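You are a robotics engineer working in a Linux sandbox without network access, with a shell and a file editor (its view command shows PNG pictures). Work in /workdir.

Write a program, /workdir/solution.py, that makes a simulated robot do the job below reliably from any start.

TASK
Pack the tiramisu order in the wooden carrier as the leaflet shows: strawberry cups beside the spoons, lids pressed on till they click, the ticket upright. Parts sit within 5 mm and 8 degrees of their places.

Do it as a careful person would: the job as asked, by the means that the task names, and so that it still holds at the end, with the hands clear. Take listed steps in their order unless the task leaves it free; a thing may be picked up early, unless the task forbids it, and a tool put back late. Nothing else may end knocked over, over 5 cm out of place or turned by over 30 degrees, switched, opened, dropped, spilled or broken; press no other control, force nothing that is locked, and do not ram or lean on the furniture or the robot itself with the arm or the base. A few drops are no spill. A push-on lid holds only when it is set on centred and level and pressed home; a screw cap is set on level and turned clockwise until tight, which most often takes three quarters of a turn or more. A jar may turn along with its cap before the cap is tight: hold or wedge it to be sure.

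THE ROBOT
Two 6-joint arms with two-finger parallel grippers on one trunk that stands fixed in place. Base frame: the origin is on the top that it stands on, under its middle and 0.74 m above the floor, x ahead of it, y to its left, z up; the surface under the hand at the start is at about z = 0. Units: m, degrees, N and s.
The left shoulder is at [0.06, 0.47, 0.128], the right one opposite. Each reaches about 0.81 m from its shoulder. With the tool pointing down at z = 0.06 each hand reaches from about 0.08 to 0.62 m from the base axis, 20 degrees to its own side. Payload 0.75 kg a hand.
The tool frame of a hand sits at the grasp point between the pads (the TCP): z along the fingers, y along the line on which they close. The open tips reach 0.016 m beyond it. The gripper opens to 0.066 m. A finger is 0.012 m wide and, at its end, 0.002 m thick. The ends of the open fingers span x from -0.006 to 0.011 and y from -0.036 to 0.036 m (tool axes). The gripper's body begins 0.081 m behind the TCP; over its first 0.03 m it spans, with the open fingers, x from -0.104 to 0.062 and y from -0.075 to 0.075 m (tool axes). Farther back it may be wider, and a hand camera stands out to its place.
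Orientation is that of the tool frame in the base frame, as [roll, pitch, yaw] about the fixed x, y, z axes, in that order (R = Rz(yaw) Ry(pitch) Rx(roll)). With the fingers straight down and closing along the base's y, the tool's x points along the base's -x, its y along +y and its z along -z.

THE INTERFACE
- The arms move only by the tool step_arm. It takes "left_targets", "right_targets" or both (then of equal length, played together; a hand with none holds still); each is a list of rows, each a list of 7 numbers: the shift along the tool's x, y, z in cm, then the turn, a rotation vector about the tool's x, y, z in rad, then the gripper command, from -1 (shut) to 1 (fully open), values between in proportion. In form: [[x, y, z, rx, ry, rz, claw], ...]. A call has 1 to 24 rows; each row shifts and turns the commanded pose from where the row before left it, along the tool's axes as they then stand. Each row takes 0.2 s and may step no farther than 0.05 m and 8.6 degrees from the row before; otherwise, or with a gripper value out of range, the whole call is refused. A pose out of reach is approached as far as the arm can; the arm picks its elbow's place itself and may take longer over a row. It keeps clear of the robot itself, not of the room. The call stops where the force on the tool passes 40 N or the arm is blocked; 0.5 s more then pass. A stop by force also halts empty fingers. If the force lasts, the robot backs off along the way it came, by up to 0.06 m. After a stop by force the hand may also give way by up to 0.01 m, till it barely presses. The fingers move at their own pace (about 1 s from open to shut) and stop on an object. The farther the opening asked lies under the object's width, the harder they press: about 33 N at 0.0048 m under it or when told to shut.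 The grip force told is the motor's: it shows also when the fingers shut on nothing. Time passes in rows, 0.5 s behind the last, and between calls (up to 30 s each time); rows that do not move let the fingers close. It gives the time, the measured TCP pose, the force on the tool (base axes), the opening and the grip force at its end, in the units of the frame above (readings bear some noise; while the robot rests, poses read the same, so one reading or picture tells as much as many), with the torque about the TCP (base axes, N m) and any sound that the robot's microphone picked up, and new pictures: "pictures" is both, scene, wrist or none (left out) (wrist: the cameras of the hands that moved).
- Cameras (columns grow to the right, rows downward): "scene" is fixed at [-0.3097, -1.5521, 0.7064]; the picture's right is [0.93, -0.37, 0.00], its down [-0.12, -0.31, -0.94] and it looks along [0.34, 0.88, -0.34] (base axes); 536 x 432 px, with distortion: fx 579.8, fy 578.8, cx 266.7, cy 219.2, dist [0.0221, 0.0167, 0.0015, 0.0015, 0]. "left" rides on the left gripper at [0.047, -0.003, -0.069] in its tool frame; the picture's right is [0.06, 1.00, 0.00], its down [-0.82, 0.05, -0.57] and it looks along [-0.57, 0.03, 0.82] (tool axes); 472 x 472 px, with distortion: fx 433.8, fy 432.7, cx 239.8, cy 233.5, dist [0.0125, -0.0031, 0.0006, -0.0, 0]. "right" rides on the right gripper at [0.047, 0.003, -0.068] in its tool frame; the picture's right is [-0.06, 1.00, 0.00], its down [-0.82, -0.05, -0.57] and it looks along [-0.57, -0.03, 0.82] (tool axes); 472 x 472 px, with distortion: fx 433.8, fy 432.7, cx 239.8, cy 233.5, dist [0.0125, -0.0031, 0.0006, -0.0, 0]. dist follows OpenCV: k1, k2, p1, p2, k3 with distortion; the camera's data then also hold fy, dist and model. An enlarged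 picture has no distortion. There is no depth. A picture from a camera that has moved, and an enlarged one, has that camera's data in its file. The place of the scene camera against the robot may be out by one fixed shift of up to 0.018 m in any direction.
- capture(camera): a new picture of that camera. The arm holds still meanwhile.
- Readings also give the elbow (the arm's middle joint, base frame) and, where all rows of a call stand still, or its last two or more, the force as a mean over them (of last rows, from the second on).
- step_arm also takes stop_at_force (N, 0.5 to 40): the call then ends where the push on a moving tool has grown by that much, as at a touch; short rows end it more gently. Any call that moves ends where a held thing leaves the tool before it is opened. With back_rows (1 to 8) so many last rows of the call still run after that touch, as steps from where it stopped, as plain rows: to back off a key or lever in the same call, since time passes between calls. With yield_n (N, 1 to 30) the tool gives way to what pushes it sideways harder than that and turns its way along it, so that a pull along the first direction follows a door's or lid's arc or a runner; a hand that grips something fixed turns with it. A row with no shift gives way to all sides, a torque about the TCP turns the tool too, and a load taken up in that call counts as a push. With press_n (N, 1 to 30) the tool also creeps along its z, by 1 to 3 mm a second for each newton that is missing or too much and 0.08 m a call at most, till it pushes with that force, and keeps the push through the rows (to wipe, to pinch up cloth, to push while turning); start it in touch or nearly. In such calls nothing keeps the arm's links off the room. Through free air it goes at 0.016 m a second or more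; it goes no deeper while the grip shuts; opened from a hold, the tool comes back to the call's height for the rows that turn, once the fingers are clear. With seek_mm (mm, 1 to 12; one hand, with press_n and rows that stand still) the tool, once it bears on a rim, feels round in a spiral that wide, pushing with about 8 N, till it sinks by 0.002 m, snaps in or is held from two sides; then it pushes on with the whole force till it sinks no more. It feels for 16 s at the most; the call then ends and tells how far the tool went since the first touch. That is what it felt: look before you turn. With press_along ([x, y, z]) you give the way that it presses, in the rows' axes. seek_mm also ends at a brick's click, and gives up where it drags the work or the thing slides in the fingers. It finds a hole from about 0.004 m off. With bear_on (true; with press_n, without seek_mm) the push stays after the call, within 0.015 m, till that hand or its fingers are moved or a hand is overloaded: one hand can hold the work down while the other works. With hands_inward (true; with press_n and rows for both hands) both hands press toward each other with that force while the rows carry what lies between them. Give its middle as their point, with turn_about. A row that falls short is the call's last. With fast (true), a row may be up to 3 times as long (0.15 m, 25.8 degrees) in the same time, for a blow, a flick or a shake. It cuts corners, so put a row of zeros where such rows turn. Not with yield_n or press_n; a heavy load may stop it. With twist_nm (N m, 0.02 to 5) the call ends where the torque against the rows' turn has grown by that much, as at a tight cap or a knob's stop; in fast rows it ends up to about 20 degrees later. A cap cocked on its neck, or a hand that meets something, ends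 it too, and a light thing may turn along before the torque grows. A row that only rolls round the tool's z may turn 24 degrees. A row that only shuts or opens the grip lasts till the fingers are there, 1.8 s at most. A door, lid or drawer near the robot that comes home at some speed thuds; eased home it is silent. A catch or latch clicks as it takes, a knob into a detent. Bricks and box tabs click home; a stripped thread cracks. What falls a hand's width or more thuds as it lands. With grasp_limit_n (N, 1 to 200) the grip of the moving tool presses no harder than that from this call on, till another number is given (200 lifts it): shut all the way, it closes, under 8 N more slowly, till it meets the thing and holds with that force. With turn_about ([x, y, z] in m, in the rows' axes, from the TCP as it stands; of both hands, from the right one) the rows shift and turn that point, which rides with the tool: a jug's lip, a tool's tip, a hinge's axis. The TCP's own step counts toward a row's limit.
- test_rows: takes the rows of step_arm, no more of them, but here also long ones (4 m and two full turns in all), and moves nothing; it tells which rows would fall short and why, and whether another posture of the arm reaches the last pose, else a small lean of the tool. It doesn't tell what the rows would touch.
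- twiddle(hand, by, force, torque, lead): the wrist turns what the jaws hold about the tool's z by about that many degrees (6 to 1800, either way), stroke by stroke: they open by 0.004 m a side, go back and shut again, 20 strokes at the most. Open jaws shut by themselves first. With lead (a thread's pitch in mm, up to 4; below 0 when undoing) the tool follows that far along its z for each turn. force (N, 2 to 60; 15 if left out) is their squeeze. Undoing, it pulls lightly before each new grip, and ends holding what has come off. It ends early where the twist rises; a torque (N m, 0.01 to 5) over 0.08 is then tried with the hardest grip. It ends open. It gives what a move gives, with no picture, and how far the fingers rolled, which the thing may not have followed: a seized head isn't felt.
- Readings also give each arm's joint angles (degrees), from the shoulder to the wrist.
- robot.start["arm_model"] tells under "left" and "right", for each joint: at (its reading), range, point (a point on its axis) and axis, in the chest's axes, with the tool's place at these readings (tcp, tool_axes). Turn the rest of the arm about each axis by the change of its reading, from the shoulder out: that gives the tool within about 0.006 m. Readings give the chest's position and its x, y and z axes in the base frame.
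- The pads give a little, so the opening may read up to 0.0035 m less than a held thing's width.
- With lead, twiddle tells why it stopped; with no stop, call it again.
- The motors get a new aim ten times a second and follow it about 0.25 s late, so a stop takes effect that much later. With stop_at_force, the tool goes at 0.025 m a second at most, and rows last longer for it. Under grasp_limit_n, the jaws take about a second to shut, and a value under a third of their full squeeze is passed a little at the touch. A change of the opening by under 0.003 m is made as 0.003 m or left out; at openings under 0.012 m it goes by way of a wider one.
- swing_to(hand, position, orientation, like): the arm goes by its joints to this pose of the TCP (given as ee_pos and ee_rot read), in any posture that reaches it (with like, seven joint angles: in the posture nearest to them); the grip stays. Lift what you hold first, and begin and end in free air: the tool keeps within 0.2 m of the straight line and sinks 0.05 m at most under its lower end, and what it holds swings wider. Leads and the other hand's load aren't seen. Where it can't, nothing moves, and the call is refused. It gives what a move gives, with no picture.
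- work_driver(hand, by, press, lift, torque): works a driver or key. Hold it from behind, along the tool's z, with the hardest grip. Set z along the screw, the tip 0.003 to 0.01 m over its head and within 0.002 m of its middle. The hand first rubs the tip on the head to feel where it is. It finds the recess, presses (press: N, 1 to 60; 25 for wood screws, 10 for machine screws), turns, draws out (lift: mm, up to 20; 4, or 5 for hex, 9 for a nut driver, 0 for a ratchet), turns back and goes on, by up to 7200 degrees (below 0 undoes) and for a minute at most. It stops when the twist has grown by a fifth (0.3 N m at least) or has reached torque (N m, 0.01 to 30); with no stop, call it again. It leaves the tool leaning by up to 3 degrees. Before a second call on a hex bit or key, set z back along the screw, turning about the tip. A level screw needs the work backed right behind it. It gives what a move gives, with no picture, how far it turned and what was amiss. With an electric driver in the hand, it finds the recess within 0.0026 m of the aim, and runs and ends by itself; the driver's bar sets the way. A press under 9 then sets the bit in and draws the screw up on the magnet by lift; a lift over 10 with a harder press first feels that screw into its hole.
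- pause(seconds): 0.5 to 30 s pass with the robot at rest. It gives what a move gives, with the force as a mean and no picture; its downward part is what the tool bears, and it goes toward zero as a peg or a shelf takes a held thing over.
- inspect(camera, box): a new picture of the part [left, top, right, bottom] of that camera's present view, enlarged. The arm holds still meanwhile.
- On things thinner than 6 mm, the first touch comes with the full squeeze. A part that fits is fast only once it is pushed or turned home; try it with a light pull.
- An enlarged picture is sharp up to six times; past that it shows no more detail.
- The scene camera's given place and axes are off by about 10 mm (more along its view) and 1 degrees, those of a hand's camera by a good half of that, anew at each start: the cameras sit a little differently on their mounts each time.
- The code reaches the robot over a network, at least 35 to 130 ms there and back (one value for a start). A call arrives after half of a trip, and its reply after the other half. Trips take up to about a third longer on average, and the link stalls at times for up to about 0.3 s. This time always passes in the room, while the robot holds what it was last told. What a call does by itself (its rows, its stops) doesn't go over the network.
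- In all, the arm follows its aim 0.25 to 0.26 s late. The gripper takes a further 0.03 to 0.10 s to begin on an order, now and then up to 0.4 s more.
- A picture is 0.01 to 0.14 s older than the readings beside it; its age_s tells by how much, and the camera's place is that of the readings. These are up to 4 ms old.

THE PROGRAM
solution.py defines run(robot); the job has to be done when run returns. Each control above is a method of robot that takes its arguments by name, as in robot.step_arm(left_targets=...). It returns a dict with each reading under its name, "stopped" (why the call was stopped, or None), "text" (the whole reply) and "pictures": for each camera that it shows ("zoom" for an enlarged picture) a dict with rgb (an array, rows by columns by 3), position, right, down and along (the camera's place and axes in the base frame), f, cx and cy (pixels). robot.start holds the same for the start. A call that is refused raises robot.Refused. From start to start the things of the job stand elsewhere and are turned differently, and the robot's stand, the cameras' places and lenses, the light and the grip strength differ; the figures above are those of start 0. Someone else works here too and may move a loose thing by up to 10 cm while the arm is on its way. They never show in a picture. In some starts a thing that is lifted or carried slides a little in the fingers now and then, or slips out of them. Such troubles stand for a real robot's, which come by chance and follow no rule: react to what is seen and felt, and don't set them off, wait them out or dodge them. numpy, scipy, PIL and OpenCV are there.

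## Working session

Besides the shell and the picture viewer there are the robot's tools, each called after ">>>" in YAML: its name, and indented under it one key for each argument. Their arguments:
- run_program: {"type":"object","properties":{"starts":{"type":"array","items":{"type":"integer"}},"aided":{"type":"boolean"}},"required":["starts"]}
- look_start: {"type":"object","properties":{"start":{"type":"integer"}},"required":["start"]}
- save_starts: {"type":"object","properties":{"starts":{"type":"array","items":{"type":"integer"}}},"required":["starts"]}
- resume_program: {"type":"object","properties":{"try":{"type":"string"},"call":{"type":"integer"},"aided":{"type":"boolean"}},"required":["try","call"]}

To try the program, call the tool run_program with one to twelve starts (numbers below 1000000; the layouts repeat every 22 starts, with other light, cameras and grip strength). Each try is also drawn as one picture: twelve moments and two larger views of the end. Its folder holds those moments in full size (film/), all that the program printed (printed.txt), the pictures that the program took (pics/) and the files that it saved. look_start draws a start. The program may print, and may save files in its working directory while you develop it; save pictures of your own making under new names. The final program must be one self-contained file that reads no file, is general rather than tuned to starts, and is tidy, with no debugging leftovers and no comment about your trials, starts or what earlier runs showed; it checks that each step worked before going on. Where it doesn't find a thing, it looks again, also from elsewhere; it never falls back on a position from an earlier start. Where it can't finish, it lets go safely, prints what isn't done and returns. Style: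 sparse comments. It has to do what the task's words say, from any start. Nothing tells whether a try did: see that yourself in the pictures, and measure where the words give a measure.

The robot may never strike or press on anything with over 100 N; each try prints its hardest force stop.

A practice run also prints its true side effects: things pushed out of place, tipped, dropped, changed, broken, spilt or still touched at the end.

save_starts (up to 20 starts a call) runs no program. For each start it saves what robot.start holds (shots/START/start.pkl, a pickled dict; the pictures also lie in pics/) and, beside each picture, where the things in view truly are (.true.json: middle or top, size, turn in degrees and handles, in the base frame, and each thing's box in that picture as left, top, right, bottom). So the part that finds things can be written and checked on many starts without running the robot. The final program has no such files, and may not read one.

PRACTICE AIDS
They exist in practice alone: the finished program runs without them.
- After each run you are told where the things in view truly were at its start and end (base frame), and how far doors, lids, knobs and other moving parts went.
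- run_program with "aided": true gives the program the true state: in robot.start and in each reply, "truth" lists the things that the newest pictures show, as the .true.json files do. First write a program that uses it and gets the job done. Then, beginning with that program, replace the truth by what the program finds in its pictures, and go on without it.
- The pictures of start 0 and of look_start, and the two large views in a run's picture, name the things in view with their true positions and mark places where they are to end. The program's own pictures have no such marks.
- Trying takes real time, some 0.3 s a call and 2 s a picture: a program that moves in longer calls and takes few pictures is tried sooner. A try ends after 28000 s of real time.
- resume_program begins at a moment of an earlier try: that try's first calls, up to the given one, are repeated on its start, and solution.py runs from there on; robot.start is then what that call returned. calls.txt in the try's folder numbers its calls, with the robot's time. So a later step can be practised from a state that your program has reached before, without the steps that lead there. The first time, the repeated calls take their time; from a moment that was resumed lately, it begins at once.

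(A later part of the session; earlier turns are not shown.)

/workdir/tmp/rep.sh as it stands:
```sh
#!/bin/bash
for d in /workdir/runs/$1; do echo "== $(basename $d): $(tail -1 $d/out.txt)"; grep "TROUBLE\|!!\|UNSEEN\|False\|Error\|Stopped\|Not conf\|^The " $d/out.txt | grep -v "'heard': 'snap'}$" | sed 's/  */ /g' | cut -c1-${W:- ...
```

```bash
cd /workdir && cat src/b_shapes.py src/e_room.py
```

```text
# ---------------------------------------------------------------- shapes

RIM, SLOT, CREASE = 0, 1, 2
FINE = 3
TIP = 16.0 * MM


def box(x0, x1, y0, y1, z0, z1):
    return np.array([[x0, y0, z0], [x1, y1, z1]]) * MM


def hides(solids, eye, points, margin=0.0, beyond=False):
    """Which sight lines from the eye to the points, or on beyond them, pass through any of the boxes."""
    ray = np.ascontiguousarray((points - eye).T)
    t = (np.array(solids) + [[-margin], [margin]] - eye)[..., None] / np.where(np.abs(ray) < 1e-9, 1e-9, ray)
    enter, leave = t.min(1).max(1), t.max(1).min(1)
    return ((enter < leave) & (leave > 0) & (beyond | (enter < 1))).any(0)


def circle(radius, z, count, centre=(0, 0)):
    angle = np.arange(count) * 2 * np.pi / count
    radial = np.c_[np.cos(angle), np.sin(angle), np.zeros(count)]
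    return np.r_[centre, z] + radius * radial, radial, np.cross(UP, radial)


class Blocks:
    """A thing made of boxes, with slots and round holes in their tops."""

    def __init__(self, tint, solids, slots=(), holes=(), pitch=4 * MM):
        self.tint, self.solids, self.rows = tint, solids, []
        for solid in solids:
            for axis, side in itertools.product(range(3), (0, 1)):
                if axis == 2 or solid[1, 2] - solid[0, 2] > 4 * MM:  # the walls of a sheet blur with its top
                    self.add_face(solid, axis, side, pitch, CREASE, 1)
        for slot in slots:
            self.add_face(slot, 2, 1, pitch / 2, SLOT, -1)
        for x, y, radius, z in holes:
            points, radial, along = circle(radius, z, 56, (x, y))
            self.add(points, along, -radial, UP, RIM)
        self.points, self.along, self.out, self.face, self.kind = map(np.concatenate, zip(*self.rows))

    def add(self, points, along, out, face, kind):
        vectors = [np.broadcast_to(v, points.shape) for v in (along, out, face)]
        self.rows.append((points, *vectors, np.full(len(points), kind)))

    def add_face(self, solid, axis, side, pitch, kind, sense):
        axes = np.eye(3)
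        face = axes[axis] * (2 * side - 1)
        for across, end in itertools.product(set(range(3)) - {axis}, (0, 1)):
            run = 3 - axis - across
            length = solid[1, run] - solid[0, run]
            count = max(1, int(length / pitch))
            points = np.zeros((count, 3))
            points[:, axis], points[:, across] = solid[side, axis], solid[end, across]
            points[:, run] = solid[0, run] + (np.arange(count) + 0.5) / count * length
            out = axes[across] * (2 * end - 1) * sense
            if kind != SLOT:
                points = points[~self.holds(points + (out - face) * 0.3 * MM)
                                & ~self.holds(points + (face - out) * 0.3 * MM)]
            self.add(points, axes[run], out, face, kind)

    def holds(self, points):
        return np.any([((points > s[0]) & (points < s[1])).all(1) for s in self.solids], axis=0)

    def edges(self, eye):
        sight = unit(eye - self.points)
        brink = (sight * self.out).sum(1) < 0.02
        keep = ((sight * self.face).sum(1) > 0.02) & ~hides(self.solids, eye, self.points, -0.2 * MM)
        outside = self.points + (self.out + self.face) * MM
        backed = hides(self.solids, eye, outside, beyond=True)
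        kind = np.where((self.kind == CREASE) & brink & ~backed, RIM, self.kind)
        keep &= np.where(kind == CREASE, self.face[:, 2] > 0.5, brink | (kind == SLOT))
        return self.points[keep], self.along[keep], self.out[keep], kind[keep]


class Hull:
    """A convex thing, known by its outline."""

    def __init__(self, tint, corners):
        self.tint, self.corners, self.middle = tint, corners, corners.mean(0)

    def edges(self, eye):
        ahead = unit(self.middle - eye)
        across = unit(np.cross(ahead, [0.6, 0.7, 0.1]))
        rays = self.corners - eye
        image = rays @ np.c_[across, np.cross(ahead, across)] / np.maximum(rays @ ahead, 1e-3)[:, None]
        ring = cv2.convexHull(image.astype(np.float32), returnPoints=False).ravel()
        ring = np.r_[ring, ring[0]]
        length = np.r_[0, np.cumsum(np.linalg.norm(np.diff(image[ring], axis=0), axis=1))]
        at = np.interp((np.arange(96) + 0.5) / 96 * length[-1], length, np.arange(len(ring)))
        first, second = self.corners[ring[at.astype(int)]], self.corners[ring[at.astype(int) + 1]]
        points, along = first + (second - first) * (at % 1)[:, None], unit(second - first)
        out = unit(np.cross(along, points - eye))
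        out *= np.sign((out * (points - self.middle)).sum(1))[:, None]
        return points, along, out, np.full(len(points), RIM)


class Dessert:
    """What shows of a dessert in its clear cup: its top through the mouth, and two layers of cream."""

    TOP, MOUTH = (24, 54.7), (24.65, 61)
    CREAM = (((21.45, 15.2), (22.3, 27.1)), ((23.1, 39), (23.8, 49)))

    def __init__(self, tint):
        self.tint = tint

    def edges(self, eye):
        rows = []
        for (radius, z), (other_radius, other_z) in np.array([(self.TOP, self.MOUTH), (self.MOUTH, self.TOP)]) * MM:
            points, radial, along = circle(radius, z, 72)
            through = eye + (points - eye) * (other_z - eye[2]) / (z - eye[2])
            keep = np.hypot(*through[:, :2].T) < other_radius
            rows.append((points[keep], along[keep], radial[keep], np.full(keep.sum(), RIM)))
        for layer in np.array(self.CREAM) * MM:
            low, high = (circle(*ring, 40)[0] for ring in layer)
            _, radial, along = circle(1, 0, 40)
            slope = unit(high - low)
            facing = (unit(eye - low) * np.cross(along, slope)).sum(1)
            keep = facing > max(0.3, 1.5 * np.linalg.norm(eye - low[0]))
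            for points, way in (low, -1), (high, 1):
                rows.append((points[keep], along[keep], way * slope[keep], np.full(keep.sum(), SLOT)))
            for i in np.flatnonzero(facing * np.roll(facing, 1) < 0) if keep.any() else ():
                share = facing[i] / (facing[i] - facing[i - 1])
                a, b = (ring[i] + (ring[i - 1] - ring[i]) * share for ring in (low, high))
                rows.append((np.linspace(a, b, 7)[1:-1], [slope[i]] * 5, [radial[i]] * 5, [SLOT] * 5))
        return map(np.concatenate, zip(*rows))


def turned(profile):
    """Points on a body of revolution, from (radius, height) in mm."""
    return np.vstack([circle(radius * MM, z * MM, 48)[0] for radius, z in profile])


def rounded(size, radius):
    """Points on a box with round edges that stands on the origin."""
    ball = unit(np.array([p for p in itertools.product(range(-3, 4), repeat=3) if max(map(abs, p)) == 3], float))
    inner = np.array(size) / 2 - radius
    corners = [ball[(ball * s >= 0).all(1)] * radius + inner * s for s in itertools.product((-1, 1), repeat=3)]
    return (np.vstack(corners) + UP * size[2] / 2) * MM


class Plate:
    """A flat thing, thin along x, from its half width at some heights in mm."""

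    def __init__(self, tint, profile, thickness):
        self.tint = tint
        half, z = np.array(profile).T * MM
        ring = np.c_[np.zeros(2 * len(z)), np.r_[half, -half[::-1]], np.r_[z, z[::-1]]]
        length = np.r_[0, np.cumsum(np.linalg.norm(np.diff(ring, axis=0), axis=1))]
        ring = np.array([np.interp(np.linspace(0, length[-1], 120), length, c) for c in ring.T]).T
        middle, along = (ring[1:] + ring[:-1]) / 2, unit(np.diff(ring, axis=0))
        self.face = np.repeat([[1.0, 0, 0], [-1.0, 0, 0]], len(middle), axis=0)
        self.points = np.tile(middle, (2, 1)) + self.face * thickness * MM / 2
        self.along = np.tile(along, (2, 1))
        self.side = np.cross(self.along, [1, 0, 0])

    def edges(self, eye):
        sight = eye - self.points
        face, side = (sight * self.face).sum(1) > 0, (sight * self.side).sum(1) > 0
        keep = face != side
        return (self.points[keep], self.along[keep], (self.face + self.side)[keep], np.full(keep.sum(), RIM))


def finger(width, side):
    """Corners of a finger as its camera sees it, in the tool's frame: seven of its blade, four of its slide."""
    corners = np.array([[7.6, 1.5, 0], [7.6, 0, 0], [-2.4, 0, 0], [15.3, 19.7, -40], [-22.2, 5.5, -55], [19, 25, -55],
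                        [19, 5.5, -55], [20.3, 5, -55], [20.3, 40, -55], [-22, 5.5, -55], [-22, 40, -55]]) * MM
    return (corners + [0, width / 2, TIP]) * [1, side, 1]


class Fingers:
    tint = "dark"

    def __init__(self, width):
        rows = []
        for side in (-1, 1):
            c = finger(width, side)
            for a, b, count, out in ((0, 3, 30, (1, side, 1)), (0, 1, 1, (1, 0, 1)),
                                     (1, 2, 8, (0, -side, 1)), (2, 4, 30, (-1, -side, 0))):
                share = (np.arange(count)[:, None] + 0.7) / (count + 0.4)
                points = c[a] + (c[b] - c[a]) * share
                rows.append((points, np.tile(unit(c[b] - c[a]), (count, 1)), np.tile(out, (count, 1))))
        self.points, self.along, self.out = map(np.concatenate, zip(*rows))

    def edges(self, eye):
        return self.points, self.along, self.out, np.full(len(self.points), RIM)

# ---------------------------------------------------------------- clearance

def distance(solid, points, round_=False):
    """Signed distance from points to a box, or to the upright cylinder in it."""
    half = (solid[1] - solid[0]) / 2
    x, y, z = (np.abs(points[..., axis] - middle) for axis, middle in enumerate(solid.mean(0)))
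    away = np.array([np.hypot(x, y) - half[0], z - half[2]] if round_ else [x - half[0], y - half[1], z - half[2]])
    return np.sqrt((np.maximum(away, 0) ** 2).sum(0)) + np.minimum(away.max(0), 0)


def balls(solid, radius, pitch):
    """Spheres (x, y, z, r) that fill a box."""
    radius = min(radius, (solid[1] - solid[0]).min() / 2)
    axes = [np.linspace(low + radius, high - radius, int(np.ceil((high - low - 2 * radius - 1e-6) / pitch)) + 1)
            for low, high in solid.T]
    return np.array([(*p, radius) for p in itertools.product(*axes)])


LINK = 48 * MM
HAND_SOLIDS = [box(28, 64, -18, 18, -95, -58), box(-45, 64, -76, 76, -112, -81), box(-105, -45, -45, 45, -150, -81),
               box(-45, 40, -45, 45, -215, -112)]
HAND_BALLS = np.vstack([balls(solid, 16 * MM, 24 * MM) for solid in HAND_SOLIDS])
FINGER_BALLS = np.vstack([
    balls(box(max(-3.5 - 0.42 * h, -40), min(8.5 + 0.2 * h, 22), 0, 2 * r, 17 - h - r, 17 - h + r), r * MM,
          max(4, 1.3 * r) * MM)
    for h, r in ((h, min(1 + 0.22 * h, 15)) for h in (1, 4, 8, 13, 19, 26, 35, 46, 59, 74, 90))])


def hand_balls(width):
    one = FINGER_BALLS + [0, width / 2, 0, 0]
    return np.vstack([one, one * [1, -1, 1, 1], HAND_BALLS])


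def hand_solids(width):
    half = width / 2 / MM
    return HAND_SOLIDS + [
        np.sort(box(-4 - 0.42 * h, 9 + 0.2 * h, half, half + 2 + 0.44 * h, 17 - h, 27 - h) * [1, side, 1], axis=0)
        for h in range(10, 101, 10) for side in (-1, 1)]


def part_balls(kind, G):
    if kind.round:
        radius, top = kind.solids[0][1, 1:]
        rim = np.vstack([circle(radius - 5 * MM, z, 16)[0] for z in np.arange(5 * MM, top, 10 * MM)])
        spheres = np.c_[rim, np.full(len(rim), 5 * MM)]
    else:
        spheres = np.vstack([balls(solid, 6 * MM, 14 * MM) for solid in kind.solids])
    return np.c_[carry(G, spheres[:, :3]), spheres[:, 3]]


def forearm(arm, T):
    """An arm's forearm and elbow as an obstacle, with its tool at T."""
    _, axes, elbow, _ = arm.frames(arm.angles(T))
    half = LINK / MM
    return ([box(-half, half, -half, half, -half, arm.fore / MM + half)], True,
            pose(elbow, np.c_[np.cross(axes[2], axes[3]), axes[2], axes[3]]))


def clearance(arm, poses, spheres, obstacles, floor=0.0):
    """For each tool pose, the least gap from the forearm and the spheres on the tool to the obstacles."""
    points = spheres[:, :3] @ poses[:, :3, :3].transpose(0, 2, 1) + poses[:, None, :3, 3]
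    _, _, elbow, wrist = arm.frames(arm.angles(poses))
    points = np.hstack([points, np.linspace(elbow, wrist, 9, axis=1)])
    radii = np.r_[spheres[:, 3], [LINK] * 9]
    gap = points[..., 2] - floor
    for solids, round_, T in obstacles:
        local = carry(inv(T), points)
        near = distance(np.array([np.min(solids, (0, 1)), np.max(solids, (0, 1))]), local) - radii < 0.04
        for solid in solids if near.any() else ():
            gap[near] = np.minimum(gap[near], distance(solid, local[near], round_))
    return np.minimum((gap - radii).min(1), 0.04)


def sweep(A, B, axis, long_way):
    """Poses from A to B on an arc round an upright axis, keeping a load level."""
    share = np.linspace(0, 1, 25)
    a, b = (complex(*(T[:2, 3] - axis[:2])) for T in (A, B))
    ground = np.linspace(abs(a), abs(b), 25) * np.exp(1j * (np.angle(a) + share * np.angle(b / a)))
    spin = np.angle(complex(*B[:2, 1]) / complex(*A[:2, 1]))
    spin -= long_way * np.sign(spin) * 2 * np.pi
    poses = blend(A, flat(0, 0, -spin) @ B, share)
    points = np.c_[ground.real + axis[0], ground.imag + axis[1], poses[:, 2, 3]]
    return pose(points, about(2, share * spin) @ poses[:, :3, :3])


def drawn_in(arm, T, by, aside=0.0):
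    inward = unit((arm.shoulder - T[:3, 3]) * [1, 1, 0])
    return shifted(T, inward * by + np.cross(UP, inward) * aside)


def aloft(arm, T, height):
    """The pose raised to a height, and turned more plumb if the wrist needs that."""
    T = raised(T, max(0, height - T[2, 3]))
    poses = blend(T, pose(T[:3, 3], rot(np.cross(UP, T[:3, 2])) @ T[:3, :3]), (0, 0.3, 0.6))
    return poses[np.argmax(arm.strain(arm.angles(poses)) < 0.85)]


def facing(arm, target, heading, tilt, range_):
    """Tool pose that has the target at this range, in the part of the picture that is free of the fingers."""
    T = downward((0, 0, 0), heading, tilt)
    return shifted(T, target - carry(T @ arm.mount, unit(np.array([0, -0.1, 1])) * range_))


def outlook(arm, radius, z, tilt, azimuth):
    heading = np.sign(arm.shoulder[1]) * azimuth * DEG
    return downward(np.r_[arm.shoulder[:2] + radius * about(2, heading)[:2, 0], z], heading, tilt * DEG)


# how far a way is lifted, drawn in and swung aside at either end: plain ones first, then an assortment
DETOURS = [[end, end] for end in itertools.product((0, 0.02, 0.04, 0.07, 0.1, 0.15), (0, 0.05), (0,))]
DETOURS += list(np.random.default_rng(0).uniform((0, 0, -1), 1, (90, 2, 3)) ** (2, 2, 3) * (0.2, 0.14, 0.12))
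# radius round the shoulder, height, tilt and azimuth (below 0: inward)
PARKED = (0.15, 0.26, -20, -5)
OUTLOOKS = [(0.27, 0.31, -10, azimuth) for azimuth in (-86, -58, -30, -2)] + [(0.15, 0.26, -20, -65), PARKED]
OTHER_OUTLOOKS = [(0.3, 0.3, 8, azimuth) for azimuth in (-72, -44, -16, 12)] + [(0.17, 0.27, -20, -35), PARKED]


class Thing:
    def __init__(self, kind):
        self.kind, self.T = kind, None
        self.base, self.seat = None, None  # the rack or carrier that it sits in, and its pose there
        self.seen_home = False

    @property
    def middle(self):
        return carry(self.T, UP * self.kind.height)


class Room:
    """The arms and the things on the table."""

    def __init__(self, robot):
        self.robot = robot
        self.left, self.right = self.arms = [Arm(robot, hand) for hand in HANDS]
        self.left.partner, self.right.partner = self.right, self.left
        self.things = [Thing(kind) for kind in [CARRIER, LEAFLET, RACK] + ORDER]
        self.carrier, self.leaflet, self.rack = self.things[:3]
        self.fixed = [([box(-55, 55, -55, 55, 0, 600)], True, pose())]
        for arm in self.arms:
            berth = [box(-116, 116, -116, 116, 0, 90), box(-70, 70, -70, 70, 0, 165)]
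            self.fixed.append((berth, True, flat(*arm.shoulder[:2])))

    def all_of(self, *kinds):
        return [thing for thing in self.things if thing.kind in kinds]

    def standing(self, *skip):
        held = [arm.load for arm in self.arms]
        return [t for t in self.things if t.T is not None and t not in skip and t not in held]

    def put(self, thing, T, base=None):
        thing.T, thing.base, thing.seat = T, base, base and inv(base.T) @ T
        for other in self.things:
            if other.base is thing:
                other.T = T @ other.seat

    def obstacles(self, arm, *skip, partner_at=None):
        """What an arm must keep clear of, with the other hand where it is or at the poses given."""
        found = self.fixed + [(t.kind.solids, t.kind.round, t.T) for t in self.standing(*skip)]
        other = arm.partner
        for T in [other.tool()] if partner_at is None else partner_at:
            found += [(hand_solids(other.width), False, T), forearm(other, T)]
            if other.load and other.load not in skip:
                found.append((other.load.kind.solids, other.load.kind.round, T @ other.grip))
        return found

    def vacant(self, thing, T, *skip):
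        """Whether a thing would stand clear of all else at a pose."""
        spheres = part_balls(thing.kind, T)
        return all((distance(solid, carry(inv(P), spheres[:, :3]), round_) - spheres[:, 3]).min() > 0.012
                   for solids, round_, P in self.obstacles(self.left, thing, *skip, partner_at=[]) for solid in solids)

    def route(self, arm, goal):
        """A clear joint path to a pose, as low as may be but above whatever stands on the table."""
        start, obstacles, spheres = arm.tool(), self.obstacles(arm), hand_balls(arm.width)
        if arm.load:
            spheres = np.vstack([spheres, part_balls(arm.load.kind, arm.grip)])
        ends = np.array([start, goal])
        needed = clearance(arm, ends, spheres, obstacles) - 1.5 * MM
        if needed[1] < -2 * MM:
            raise Blocked(f"something is where the {arm.hand} hand should go")
        allowed = max(0.9, arm.strain(arm.angles(ends)).max() + 0.05)
        lowest = (ends[:, 2, 3] - (ends[:, 2, :3] @ spheres[:, :3].T + ends[:, 2:3, 3]).min(1)).max() + 0.072
        best = None
        for detour, way in itertools.product(DETOURS, range(3)):
            A, B = (aloft(arm, drawn_in(arm, T, *by), max(min(ends[:, 2, 3]), lowest) + lift)
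                    for T, (lift, *by) in zip(ends, detour))
            if way == 2:
                across = np.linspace(arm.angles(A), arm.angles(B), 25)
            else:
                across = arm.angles(sweep(A, B, arm.shoulder, way))
            path = np.vstack([arm.angles(blend(start, A, np.linspace(0, 1, 7))), across,
                              arm.angles(blend(B, goal, np.linspace(0, 1, 7)))])
            if arm.strain(path).max() > allowed or np.abs(np.diff(path, axis=0)).max() > 25 * DEG:
                continue
            poses = arm.tool(path)
            # near either end the gap may be as small as it is there
            along = np.linalg.norm(poses[:, None, :3, 3] - ends[:, :3, 3], axis=2)
            least = np.minimum((needed + 0.15 * along).min(1), 0.018)
            spare = (clearance(arm, poses, spheres, obstacles) - least).min()
            if spare >= 0:
                return path
            if best is None or spare > best[0]:
                best = spare, path
        if best is None or best[0] < -0.008:
            raise Blocked(f"the {arm.hand} arm has no clear way")
        return best[1]

    def travel(self, arm, goal):
        if not arm.load and arm.claw < 1:
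            arm.fingers(OPEN)
        for _ in range(3):
            if np.abs(arm.angles(goal) - arm.q).max() < 0.7 * DEG or arm.follow(self.route(arm, goal))[1]:
                return
        raise Trouble(f"the {arm.hand} arm is held up")

    def park(self, arm):
        if arm.claw < 1 or np.abs(arm.angles(outlook(arm, *PARKED)) - arm.q).max() > 12 * DEG:
            self.travel(arm, outlook(arm, *PARKED))

    def vantages(self, arm, target, ranges, partner_at=None):
        """Easy, clear tool poses from which the camera faces a point."""
        azimuth = np.arctan2(*(target - arm.shoulder)[1::-1])
        poses = np.array([facing(arm, target, azimuth + turn * DEG, tilt * DEG, range_) for range_ in ranges
                          for turn in range(-90, 91, 15) for tilt in (-25, -12, 0, 12, 25, 38)])
        poses = poses[arm.strain(arm.angles(poses)) < 0.72]
        gaps = clearance(arm, poses, hand_balls(OPEN), self.obstacles(arm, partner_at=partner_at), 0.05)
        return poses[gaps > 0.03]

    def blank(self, arm):
        """A view that serves only to tell what a camera would have in sight."""
        return View(self.robot.start["pictures"][arm.hand], arm)

    def look(self, arm):
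        return View(self.robot.capture(camera=arm.hand)["pictures"][arm.hand], arm)
```

```bash
cd /workdir && cat tmp/fv.py tmp/logger.py tmp/o.sh tmp/rep2.sh
```

```text
# usage: fv.py run fit-numbers... ; re-runs the logged fits with the present code and draws them
exec(open('/workdir/tmp/dev.py').read())
KINDS={k.name:k for k in ORDER+[CARRIER,RACK]}
def opened(run):
    d=sorted(glob.glob(f'/workdir/runs/{run}'))[-1]; L=pickle.load(open(d+'/log.pkl','rb')); F=pickle.load(open(d+'/fits.pkl','rb'))
    class Rb: start=fat(L[0][2])
    return Room(Rb),L,F
def refit(R,L,r):
    a=R.left if r['hand']=='left' else R.right
    for k in 'q width mount errors grey table'.split(): setattr(a,k,r[k])
    v=View(fat(L[r['i']][2])['pictures'][a.hand],a)
    return Fit(v,KINDS[r["kind"]].shape,r["guess"],np.linalg.inv(r["prior"]),r["behind"]).settle(r["reach"])
if __name__=='__main__':
    R,L,F=opened(sys.argv[1]); ims=[]
    for n in sys.argv[2:]:
        if n[0]=='c': ims.append(cv2.resize(list(fat(L[int(n[1:])][2])['pictures'].values())[0]['rgb'],(944,944),interpolation=cv2.INTER_CUBIC)); continue
        im=None
        for m in n.rstrip('z').split('+'):
            f=refit(R,L,F[int(m)]); print(m,F[int(m)]['kind'],'%.2f'%f.support,f.count,untwist(inv(f.guess)@f.M)*U,np.sqrt(np.diag(f.cov))*U); im=draw(f,im,4 if n[-1]=='z' else 2)
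        if n[-1]=='z':
            uv=f.outline()[1]*4; c=(uv.min(0)+uv.max(0))/2; s=int(np.ptp(uv,axis=0).max()*1.15+80); im=cv2.getRectSubPix(im,(s,s),tuple(c))
        ims.append(im)
    n=len(ims); show(ims,min(n,2) if n in(1,2,4) else 3 if n<=6 else 4,size=640 if n<=2 else 520 if n<=4 else 440 if n<=6 else 350)

import pickle as _pk, sys as _sys, traceback as _tb, time as _time
def wrap(a): return (a+np.pi)%(2*np.pi)-np.pi
_U=np.repeat([1000,1/DEG],3)
class _S: states={}; log=[]; fits=[]; t=0; truth={}; n=0
class _Log:
    def __init__(s, robot):
        s._r=robot; s.start=robot.start; s.Refused=robot.Refused; _S.log=[('start',{},s._slim(robot.start))]
    def _slim(s,r):
        r=dict(r); r['pictures']={k:{**p,'rgb':cv2.imencode('.png',np.ascontiguousarray(p['rgb']))[1]} for k,p in r.get('pictures',{}).items()}; return r
    def __getattr__(s,name):
        def call(**k):
            r=getattr(s._r,name)(**k); _S.log.append((name,k,s._slim(r))); _S.t=r.get('t',_S.t)
            odd={a:b for a,b in r.items() if b is not None and not isinstance(b,np.ndarray) and a not in ('t','text','pictures','truth','stopped','stops so far') and not a.startswith('stopped') and not a.startswith(('left_','right_','chest','left joints','right joints'))}
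            if r.get('stopped') or (odd and name!='capture'): _p('!!',name,r.get('stopped'),odd)
            return r
        return call
def _p(*a): print('%4d %5.0f'%(len(_S.log)-1,_S.t),*a)
_vi=View.__init__
def _view(s,picture,arm): s.i=len(_S.log)-1; _vi(s,picture,arm)
View.__init__=_view
_set=Fit.settle
def _se(s,reach): s.reach=reach; return _set(s,reach)
Fit.settle=_se
_sight=sight
def sight(room,view,thing,T,cov,doubt=None):
    f=_sight(room,view,thing,T,cov,doubt); a=view.arm
    _S.fits.append(dict(i=view.i,hand=a.hand,q=view.q,width=view.width,mount=a.mount,errors=a.errors,grey=a.grey,table=a.table,kind=thing.kind.name,guess=f.guess,prior=f.prior,reach=f.reach,behind=f.behind,M=f.M,support=f.support,count=f.count,good=f.good))
    if _S.n:
        tr=_S.log[view.i][2].get('truth'); e=''
        if tr:
            tr=tr['things'] if isinstance(tr,dict) else tr; c=carry(f.T,np.mean([np.min(thing.kind.solids,(0,1)),np.max(thing.kind.solids,(0,1))],0)*([0,0,1] if thing.kind is not CARRIER else 1))
            t=min([t for t in tr if thing.kind.name.split()[-1 if thing.kind.name[0]=='p' else 0] in t['name']],key=lambda t:np.linalg.norm(t['centre']-c),default=None)
            if t: e='tru %s y%.0f t%s'%((c-t['centre'])*1e3,wrap(yaw_of(f.T)-t['yaw']*DEG)/DEG,t['tilt'])
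        _p('   fit#%d'%(len(_S.fits)-1),a.hand[0],thing.kind.name[:6],'OK' if f.good else 'BAD','%.2f/%.2f'%(f.support,f.edged),f.count,untwist(inv(T)@f.T)*_U,e)
    return f
_desc=Arm.descend; _corr=Arm.correct
def _de(s,goal,point,gate,within):
    tr=[]; ps=[s.push(point)]
    def co(s,e,p): r=_corr(s,e,p); tr.append(s.error(goal,point)*_U); ps.append(s.push(point)); return r
    Arm.correct=co; tr.append(s.error(goal,point)*_U)
    try: r=_desc(s,goal,point,gate,within)
    finally: Arm.correct=_corr
    _p('   descend gate %.0f:'%(gate*1e3),' '.join('%.1f/%.1f'%(-e[2],np.hypot(*e[:2]))+('!%.0f'%(p-np.median(ps)) if abs(p-np.median(ps))>2.5 else '') for e,p in zip(tr,ps)),tr[-1][3:]); return r
Arm.descend=_de
_fing=Arm.fingers
def _fi(s,w,**k):
    r=_fing(s,w,**k)
    if w==0: _p('   shut %.1f F %s'%(s.width*1e3,r[s.hand+'_finger_force']))
    return r
Arm.fingers=_fi
_prs=Arm.press
def _pr(s,point):
    n=len(_S.log); T=s.tool(); _prs(s,point); _p('   press',*[np.array(r[2][s.hand+'_wrist_force']).round().astype(int) for r in _S.log[n:]],s.error(T,point)*_U)
Arm.press=_pr
def _wrap(name):
    f=globals()[name]
    def g(*a,**k):
        if name not in ('track','lower','place'): _p(name,*[x.hand if isinstance(x,Arm) else x.kind.name if isinstance(x,Thing) else x.name if isinstance(x,Kind) else '' for x in a],*(['tilt %.0f w%.0f'%(-np.arcsin(a[4][2,0])/DEG,a[3].width*1e3)] if name=='pick' else []))
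        if name=='pack': _S.states[len(_S.log)-1]=_state(a[0])
        try: r=f(*a,**k)
        except Trouble as e: _p(name,'TROUBLE',e); raise
        if name=='survey': _S.n=1; _S.room=a[0]; _p('carrier',a[0].carrier.T[:2,3],yaw_of(a[0].carrier.T)/DEG,[t.kind.name for t in a[0].things if t.T is None])
        if name=='check' and not a[1].seen_home: _p('UNSEEN')
        if isinstance(r,(bool,np.bool_)): _p(' ',name,'->',r)
        return r
    globals()[name]=g
for _n in ('survey','pack','pick','place','lower','check','search','put_back','recover','press_on','track','hand_over','relay'):
    if _n in globals(): _wrap(_n)
def _state(R):
    ix=lambda t: None if t is None else R.things.index(t)
    return _pk.dumps(dict(arms=[{k:v for k,v in vars(a).items() if k not in ('robot','partner','load','hold')} for a in R.arms],things=[{**{k:v for k,v in vars(t).items() if k not in ('kind','base')},'base':ix(t.base)} for t in R.things]))
_run=run
def run(robot):
    np.set_printoptions(suppress=True,precision=1,linewidth=200,floatmode='fixed')
    r=_Log(robot); out=_sys.stdout; _sys.stdout=open('out.txt','w',buffering=1); t0=_time.time()
    import builtins
    def pr(*a): builtins.print(*a); builtins.print(*a,file=out)
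    globals()['print']=lambda *a,**k: builtins.print(*a,**k) if k or _sys._getframe(1).f_code.co_name=='_p' else pr(*a)
    try: _run(r)
    except BaseException:
        print(_tb.format_exc(),flush=True); print(_tb.format_exc()[-300:],file=out)
    finally:
        _p('end, real %.0f s'%(_time.time()-t0)); _sys.stdout=out; _pk.dump(_S.log,open('log.pkl','wb')); _pk.dump(_S.fits,open('fits.pkl','wb')); _pk.dump(_S.states,open('states.pkl','wb'))
#!/bin/bash
# o.sh run from-call to-call
awk -v a=${2:-0} -v b=${3:-99999} '($1 !~ /^[0-9]+$/ && on) || ($1 ~ /^[0-9]+$/ && (on = ($1>=a && $1<=b)))' $(ls -d /workdir/runs/$1 | tail -1)/out.txt | sed 's/  */ /g; s/\[ /[/g; s/-0\.0\b/0/g; s/ 0\.0\b/ 0/g' | cut -c1-${W:-260} | grep -v "^ *[0-9]* [0-9]* \(plan\|lower\|release\|place\) [a-z ]*$"
W=${W:-130} bash /workdir/tmp/rep.sh "$1" | awk '/lower -> False/{n++; next} /^==/{if(n)print "   lowerFalse x" n; n=0} {print} END{if(n)print "   lowerFalse x" n}'
```

```bash
cd /workdir && sed -n 1,120p src/f_survey.py; export OMP_NUM_THREADS=1; python3 tmp/fv.py 031_start59 445 448 478 484 507 513
```

```text
# ---------------------------------------------------------------- finding things

STILL = spread(2, 2, 0.1, 0.1, 0.1, 1.5)
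ROUGH = spread(12, 12, 0.1, 0.1, 0.1, 6)
TABLE = ((0.0, 0.66), (-0.62, 0.68))


def expect(room, view, thing, T, cov, doubt=None, partner_at=None):
    """A fit, not yet settled, of a thing near the pose T."""
    arm, back = view.arm, inv(view.camera)
    if doubt is None:  # an arm reckons best near the carrier, on which it is calibrated
        doubt = arm.doubt * (1 if room.carrier.T is None else 1 + (apart(T, room.carrier.T) / 0.3) ** 2)
    cov = cov + seen_from(arm.mount @ back @ T, doubt)
    screens = [(solids, back @ P, thing.kind is SPOON and solids is SPOON.solids)
               for solids, _, P in room.obstacles(arm, thing, partner_at=partner_at)]
    if arm.load not in (None, thing):
        screens.append((arm.load.kind.solids, inv(arm.mount) @ arm.grip, False))
    return Fit(view, thing.kind.shape, back @ T, cov, screens)


def sight(room, view, thing, T, cov, doubt=None):
    """Fits a thing near the pose T."""
    fit = expect(room, view, thing, T, cov, doubt)
    sigma, size = np.sqrt(np.diag(fit.cov)), np.abs(np.array(thing.kind.solids)).max() / 2
    reach = 2.5 * np.hypot(sigma[:3].max(), size * sigma[3:].max()) * view.f[0] / np.linalg.norm(fit.M[:3, 3])
    return fit.settle(int(np.clip(reach, 5, 70)))


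def upright(fit, kind):
    """The pose on the table of a thing that a fit has found."""
    middle = carry(fit.T, UP * kind.height)
    return flat(*middle[:2], 0 if kind.round else yaw_of(fit.T))


def coverage(view, kind, T):
    """The share of a part's corners that lie in a view."""
    corners = np.reshape([list(itertools.product(*solid.T)) for solid in kind.solids], (-1, 3))
    here = carry(inv(view.camera) @ T, corners)
    return (view.shows(view.project(here)) & (here[:, 2] > 0.02)).mean()


def best_views(views, kind, T, count):
    """The views that show the most of a part, from the nearest."""
    def merit(view):
        return coverage(view, kind, T) ** 2 / np.linalg.norm((view.camera - T)[:3, 3])
    return [view for view in sorted(views, key=merit, reverse=True)[:count] if coverage(view, kind, T) > 0.3]


def plan_view(views, tint, z, xs, ys):
    """The level z seen from above: how much each spot looks like that material, -0.5 to 0.5."""
    points = np.stack([*np.meshgrid(xs, ys), np.full((len(ys), len(xs)), z)], -1).reshape(-1, 3)
    total, weight = np.zeros(len(points)), np.full(len(points), 1e-6)
    for view in views:
        camera = view.camera
        here = carry(inv(camera), points)
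        uv = view.project(here)
        w = view.shows(uv) * (here[:, 2] > 0.02) * ((camera[2, 3] - z) / np.linalg.norm(here, axis=1)) ** 4
        total += w * (sample(view.map(tint), uv.reshape(len(ys), len(xs), 2)).ravel() - 0.5)
        weight += w
    return (total / weight).reshape(len(ys), len(xs)).astype(np.float32)


def candidates(views, kind, area, count, pitch=4 * MM):
    """Likely poses of a part in an area, the best first, by its footprint."""
    reach = int(np.abs(np.array(kind.solids)[:, :, :2]).max() * 1.45 / pitch) + 5
    xs, ys = (np.arange(low - reach * pitch, high + reach * pitch, pitch) for low, high in area)
    image = plan_view(views, "wood or card" if kind is CARRIER else kind.shape.tint, kind.height, xs, ys)
    steps = np.arange(-reach, reach + 1) * pitch
    grid = np.stack(np.meshgrid(steps, steps, [0.0]), -1)[:, :, 0]
    outline = [solid * [1, 1, 0] + [[0, 0, -1], [0, 0, 1]] for solid in kind.solids]
    yaws = np.arange(-40, 41, 4) if kind is LEAFLET else np.arange(0, 1 if kind.round else 180, 4)
    scores = []
    for yaw in yaws * DEG:
        away = np.min([distance(solid, grid @ about(2, yaw), kind.round) for solid in outline], axis=0)
        inside, outside = away < -2 * MM, (away > 3 * MM) & (away < 15 * MM)
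        template = (inside / inside.sum() - outside / outside.sum()).astype(np.float32)
        scores.append(cv2.matchTemplate(image, template, cv2.TM_CCORR))
    score, which, found = np.max(scores, axis=0), np.argmax(scores, axis=0), []
    while len(found) < count and score.max() > 0.25:
        row, column = np.unravel_index(score.argmax(), score.shape)
        found.append(flat(xs[column + reach], ys[row + reach], yaws[which[row, column]] * DEG))
        cv2.circle(score, (int(column), int(row)), max(10, reach // 2), 0, -1)
    return found


def confirm(room, thing, views, guesses, cov):
    """Takes the guess that the views bear out best as the thing's pose."""
    kind = thing.kind
    views = best_views(views, kind, guesses[0], 3)
    trials = [[sight(room, view, thing, T, cov) for view in views] for T in guesses]
    fits = max(trials, key=lambda fits: sum(fit.count * fit.support for fit in fits))
    for fit in fits:
        if fit.good and np.linalg.eigvalsh(fit.cov[:2, :2])[-1] < (3 * MM) ** 2:
            T = upright(fit, kind)
            twins = [t for t in room.standing(thing) if t.kind.round and kind.round]
            if all(apart(T, t.T) > 0.04 for t in twins):
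                room.put(thing, T)
                return True
    return False


def orient_rack(room, views, before):
    """Settles which way round the rack stands: as it did before, or else by the ticket."""
    rack = room.rack
    ways = [rack.T, rack.T @ flat(0, 0, np.pi)]
    if before is not None:
        return room.put(rack, max(ways, key=lambda T: T[:3, 0] @ before[:3, 0]))
    slot = flat(0, RACK_TICKET * MM, 0, TICKET.height)
    xs = np.arange(-0.02, 0.021, 0.004)
    rack.T = max(ways, key=lambda T: plan_view(views, "yellow", slot[2, 3], *((T @ slot)[:2, 3:] + xs)).sum())
    for thing, y in zip(room.all_of(TICKET) + room.all_of(SPOON), (RACK_TICKET,) + RACK_SLOTS):
        room.put(thing, rack.T @ flat(0, y * MM, -np.pi / 2, RACK_FLOOR), rack)


def locate(room, thing, views, anywhere=False):
    """Finds a thing that stands on the table: where it was, or near there, or anywhere."""
    kind, before = thing.kind, thing.T
    if before is not None and confirm(room, thing, views, [before], STILL):
        return True
445 ticket 0.74 53 [-1.97 -0.5   0.48  0.02  0.77 -0.25] [0.83 0.85 1.17 0.43 0.58 0.31]
448 ticket 0.79 48 [ 0.61 -0.65  1.43 -0.01 -0.86 -0.31] [0.91 0.87 0.71 0.44 0.67 0.32]
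478 ticket 0.18 11 [ 0.74 -0.73  0.1   0.63  0.87 -0.5 ] [1.9  2.05 1.39 1.53 1.76 1.27]
484 ticket 0.97 59 [ 0.51 -1.65  0.05 -0.6   0.54  0.34] [2.46 0.53 1.58 0.37 2.9  0.23]
507 ticket 0.81 30 [ 17.81   0.06 -10.     0.01 -25.53   0.05] [1.71 0.57 1.34 0.42 1.41 0.36]
513 ticket 0.70 43 [ 0.51  0.32 -0.02 -2.64 -1.16 -5.3 ] [1.78 1.8  0.36 1.22 1.49 0.52]
```

```bash
cd /workdir && grep -n "pack.*ticket" runs/031_start59/out.txt; n=$(grep "pack.*ticket" runs/031_start59/out.txt | awk '{print $1}'); W=200 bash tmp/o.sh 031_start59 $n 99999 | grep -v "carrie OK" | head -90
```

```text
372: 731   981 pack  ticket 
 731 981 check spoon 
 731 981 fit#440 r spoon OK 0.97/0.97 69 [-0.5 -0.2 0 -2.8 0.5 1.1] tru [-0.5 -5.8 0.2] y1 t2
 731 981 pack ticket 
 732 985 pick left ticket tilt 0 w1
 735 992 fit#441 l ticket OK 0.97/0.98 60 [-1.0 -0.5 0.1 -2.4 -0.1 0] tru [0.9 -3.6 -0.5] y-0 t2
 746 1006 descend gate 22: 33.9/0.0 25.8/0.6 23.4/0.4 18.6/0.9 18.0/1.3 16.2/1.2 11.0/0.5 6.8/0.4 -0.4/0.7 [-0.1 -0.1 0.1]
 747 1007 shut 0.6 F 23.8
 756 1025 fit#445 r ticket OK 0.74/0.78 53 [-2.0 -0.5 0.5 0 0.8 -0.3] tru [-0.9 -4.8 12.2] y-0 t1
 766 1035 descend gate 20: 39.7/3.8 31.9/0.8 27.8/0.6 24.7/0.5 19.7/0.6 19.0/0.4 17.1/0.2 13.8/0.6 12.6/0.4 12.4/1.8!4 12.4/2.3!7 [0.6 0.4 -0.1]
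 767 1037 lower -> False
 769 1037 fit#447 l carrie BAD 1.00/1.00 13 [0.2 0.2 0 0 0 0] tru [-1.5 -4.8 0] y0 t0
 769 1037 fit#448 r ticket OK 0.79/0.85 48 [0.6 -0.7 1.4 0 -0.9 -0.3] tru [-1.6 -5.6 13.8] y-0 t1
 787 1054 descend gate 20: 28.9/1.8!-3 27.5/0.8 27.1/0.7 24.8/0.9 23.0/1.1 25.1/1.2 25.4/1.3 23.5/1.3 25.4/0.3 24.0/1.6 23.5/0.7 23.6/1.3 24.0/0.4 22.5/0.3 19.1/0.7 17.1/0.9 13.5/0.8 13.5/0.1!3 13.4/1
 788 1056 lower -> False
 790 1056 fit#451 r ticket OK 0.78/0.80 47 [-0.1 -0.4 0.1 0 0.3 -0.2] tru [-1.4 -5.5 13.3] y-0 t0
 800 1066 descend gate 20: 29.7/2.5!-3 27.1/0.3 26.1/0.2 24.6/1.3 23.9/0.3 21.0/0.5 18.6/0.5 17.1/0.5 15.7/0.6 13.7/0.4 13.4/0.9!4 [0.0 0.1 -0.1]
 801 1068 lower -> False
 807 1073 fit#455 r ticket OK 0.72/0.76 56 [-1.0 -0.2 -0.3 0 0.6 -0.1] tru [-1.2 -4.9 13.8] y-0 t1
 818 1084 descend gate 20: 37.8/2.2 31.2/1.2 28.2/0.5 22.9/1.2 21.7/0.5 19.2/0.7 18.4/0.4 16.4/0.3 14.5/0.7 13.0/1.0 13.2/2.3!4 13.0/1.9!7 [0.8 0.4 -0.1]
 819 1086 lower -> False
 821 1086 fit#457 l carrie BAD 1.00/1.00 13 [0 0.3 0.1 0 0 0] tru [-1.6 -4.8 0.1] y-0 t0
 821 1086 fit#458 r ticket OK 0.81/0.82 58 [1.2 -0.3 0.4 0 -1.0 -0.3] tru [-1.0 -4.9 13.2] y-0 t1
 833 1098 descend gate 20: 31.2/2.6 26.7/1.1 26.7/0.7 26.9/0.3 23.7/1.5 23.3/0.7 23.0/0.4 22.0/0.5 19.5/0.1 15.9/0.7 14.2/0.4 13.0/0.3 13.0/1.1!5 [0.1 0.2 -0.2]
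 834 1099 lower -> False
 836 1099 fit#460 l carrie BAD 0.35/0.35 12 [0.1 0.1 0.1 0 0 0] tru [-1.5 -4.7 0.1] y-0 t0
 836 1099 fit#461 r ticket OK 0.82/0.82 56 [-0.2 -0.4 -0.2 0 0.2 -0.1] tru [-1.5 -5.3 12.9] y-0 t1
 848 1111 descend gate 20: 26.5/1.4!-3 27.0/1.5 25.6/1.1 25.6/0.7 24.0/0.8 21.9/0.9 22.3/0.3 20.5/0.5 18.7/1.1 16.4/0.9 13.4/0.6 12.9/0.9 12.7/1.7!5 [0.0 0.1 0.1]
 849 1113 lower -> False
 855 1119 fit#465 r ticket OK 0.72/0.74 56 [1.5 0.3 0.4 -0.1 0.1 0.2] tru [-0.2 -2.5 12.7] y0 t0
 859 1124 descend gate 20: 41.7/1.6!-4 33.3/1.3!-4 33.1/1.2 33.2/1.6!4 33.0/2.5!8 [0.7 0.3 0]
 860 1125 lower -> False
 862 1125 fit#469 l carrie BAD 0.34/0.34 12 [-0.1 1.3 -0.2 0.1 0 0] tru [-1.5 -3.4 -0.2] y-0 t0
 862 1125 fit#470 r ticket OK 0.73/0.74 56 [1.2 0.3 0.6 0.1 -1.5 0.2] tru [0 -3.4 13.4] y0 t1
 866 1129 descend gate 20: 33.9/3.1!-8 34.5/2.6!-3 33.4/4.7 33.4/4.7!4 32.8/4.3!7 [0.9 0.1 0.5]
 867 1130 lower -> False
 869 1130 fit#474 l carrie BAD 0.36/0.36 12 [-0.1 1.6 -0.1 0.1 0 0] tru [-1.6 -3.3 -0.1] y-0 t0
 869 1130 fit#475 r ticket OK 0.67/0.68 52 [-0.6 0.3 0.8 0.1 -0.2 0.2] tru [-0.8 -4.9 12.8] y0 t0
 874 1136 descend gate 20: 33.3/4.0!-8 33.2/0.7!-4 32.7/1.4 28.6/0.7 28.6/0.8 28.7/1.6!6 [0.3 0.4 0.1]
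 875 1137 lower -> False
 875 1137 place TROUBLE the ticket won't go in
 875 1137 recover 
 875 1137 put_back left
 890 1158 descend gate 20: 30.1/5.7!-3 27.0/3.2!-3 26.6/3.9 26.2/4.9 25.8/5.3 25.9/5.1 25.8/5.0 25.9/4.9 26.1/4.5 26.7/3.4!4 26.8/1.5!5 27.2/0.3!7 [0.1 0.2 0]
 910 1178 descend gate 20: 29.5/15.8 29.2/16.2 25.2/2.9 23.7/0.6 22.6/2.7 21.9/4.1 22.5/2.7 23.3/0.9 23.6/1.4 23.8/1.6 24.1/1.6 23.5/1.6 23.5/1.4 23.6/1.3 22.9/0.6 22.6/0.8 21.5/2.9 18.3/8.0 18.1/8.3!
 915 1184 descend gate 20: 23.9/0.2!-3 22.5/0.5 22.1/0.6 22.1/0.6 22.0/1.3!4 [0.2 0.2 -0.1]
 929 1197 descend gate 20: 27.5/1.6 26.3/1.3 24.9/0.8 25.0/0.6 24.8/0.3 22.8/1.1 22.5/0.8 22.3/0.6 22.0/1.4 22.0/1.1 22.3/0.8 22.7/0.6 22.2/0.4 22.0/1.4!4 [0.0 0.2 0.1]
 944 1212 descend gate 20: 29.8/1.3 26.9/1.4 26.9/1.4 25.1/1.6 25.1/1.2 23.1/0.9 25.1/0.3 22.0/0.8 22.1/0.7 22.1/0.6 22.0/1.6!3 22.0/1.0!3 22.2/1.1!4 21.8/0.4!3 21.6/0.4!5 [-0.1 0.1 -0.2]
 957 1225 descend gate 20: 30.7/0.4!-6 29.2/0.5 24.1/0.6 22.7/0.3 21.5/2.6 21.7/2.3 21.9/2.1 22.9/0.6 22.7/1.0 22.7/0.8 22.8/0.4 22.5/0.2 22.5/0.2!4 [0.0 0.1 0.1]
 966 1234 descend gate 20: 23.6/4.0 23.4/3.8 22.4/2.3 22.7/1.1 22.3/0.2 20.1/1.8 20.1/2.2 19.9/2.5 19.9/2.5!4 [0.3 0.2 0.1]
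 980 1248 descend gate 20: 33.1/2.4 28.9/1.6 26.8/1.8 24.6/0.4 23.1/1.5 22.7/1.3 23.3/0.7 22.7/2.1 22.8/1.1 23.2/0.5 23.4/0.2 23.2/0.5!4 23.1/0.5!6 22.8/1.7!7 [0.1 0.5 0.1]
 983 1253 search carrier
 988 1265 search -> True
 988 1265 search rack
 990 1268 fit#477 l rack OK 0.97/0.98 142 [0.0 -0.4 -0.7 0 -0.1 -0.1] 
 990 1268 search -> True
 990 1268 pick left ticket tilt 8 w1
 992 1271 fit#478 l ticket BAD 0.18/0.18 11 [0.7 -0.7 0.1 0.6 0.9 -0.5] tru [-0.7 -0.5 -2.4] y-1 t65
 992 1271 pick TROUBLE the ticket isn't where it was
 992 1271 recover 
 992 1271 search carrier
 994 1274 search -> True
 994 1274 search rack
 996 1277 fit#480 l rack OK 0.92/0.93 135 [-0.1 0.5 -0.6 0 -0.1 0.1] 
 996 1277 search -> True
 996 1277 pick left ticket tilt 8 w1
 998 1280 fit#481 l ticket BAD 0.17/0.17 11 [-0.9 -0.5 -0.1 0.9 -0.1 -0.4] tru [-0.5 2.4 -2.6] y-1 t65
 998 1280 pick TROUBLE the ticket isn't where it was
 998 1280 recover 
 998 1280 search carrier
1000 1283 search -> True
1000 1283 search rack
1002 1287 fit#483 l rack OK 0.92/0.95 135 [0.2 0.3 -0.4 0 -0.1 -0.1] 
1002 1287 search -> True
1002 1287 pick left ticket tilt 8 w1
1005 1295 fit#484 l ticket OK 0.97/0.97 59 [0.5 -1.7 0.1 -0.6 0.5 0.3] tru [-0.5 0.7 -2.5] y-0 t65
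1018 1310 descend gate 22: 34.1/0.7 28.6/0.6 25.7/0.5 23.9/0.9 21.1/0.3 18.7/0.8 15.8/0.6 13.3/0.1 8.4/0.0 2.4/1.2 -1.8/0.7 [-0.1 -0.2 -0.2]
1019 1312 shut 0.4 F 32.7
1028 1328 fit#488 r ticket BAD 0.07/0.08 5 [2.1 0 -0.1 0 -1.4 0] tru [-2.6 -8.0 -2.2] y-1 t65
1028 1328 fit#489 r ticket BAD 0.51/0.51 36 [29.1 0.1 23.1 0 -25.4 0] tru [-0.6 1.6 16.9] y-0 t65
1034 1333 fit#493 r ticket BAD 0.10/0.12 8 [-1.3 0 0 0 1.2 0] tru [-2.1 -9.7 -2.5] y0 t65
1034 1333 fit#494 r ticket BAD 0.49/0.49 32 [29.4 0.2 23.0 0 -25.1 0] tru [0.3 2.0 16.4] y0 t65
1040 1340 fit#497 l carrie BAD 0.38/0.38 3 [-0.1 1.0 -0.1 0.1 0 0] tru [-1.4 -4.3 -0.1] y-1 t0
1040 1340 fit#498 r ticket BAD 0.17/0.35 13 [-0.2 0.1 -1.5 0 -0.6 0] tru [-2.5 -9.7 -4.2] y0 t65
1040 1340 fit#499 r ticket BAD 0.14/0.18 10 [4.4 0 3.9 0 -2.5 0] tru [-1.8 -6.6 1.1] y1 t65
1047 1347 descend gate 20: 39.3/2.8 31.3/0.7 27.4/0.4 23.7/0.2 21.5/0.2 20.6/0.3 20.6/0.3!3 20.5/0.8!5 [0.1 0 0.1]
1048 1349 lower -> False
1050 1349 fit#502 r ticket BAD 0.12/0.22 9 [-1.0 0 1.3 0 1.1 0] tru [-2.3 -9.2 -1.3] y-1 t64
1050 1349 fit#503 r ticket BAD 0.31/0.31 21 [21.6 0 11.1 0 -8.6 0] tru [1.1 5.9 8.1] y-1 t64
1062 1360 descend gate 20: 29.3/0.9 27.8/0.4 23.6/0.4 23.1/0.7 22.8/0.9 21.5/0.5 18.6/1.1 17.9/0.1 15.0/0.4 12.3/0.5 8.5/0.5 3.2/0.6 0.6/0.3 [-0.2 0 -0.1]
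1064 1360 fit#506 r ticket BAD 0.20/0.27 8 [-2.9 -0.1 0.5 0 1.5 0] tru [-2.1 -11.3 -1.6] y-0 t64
```

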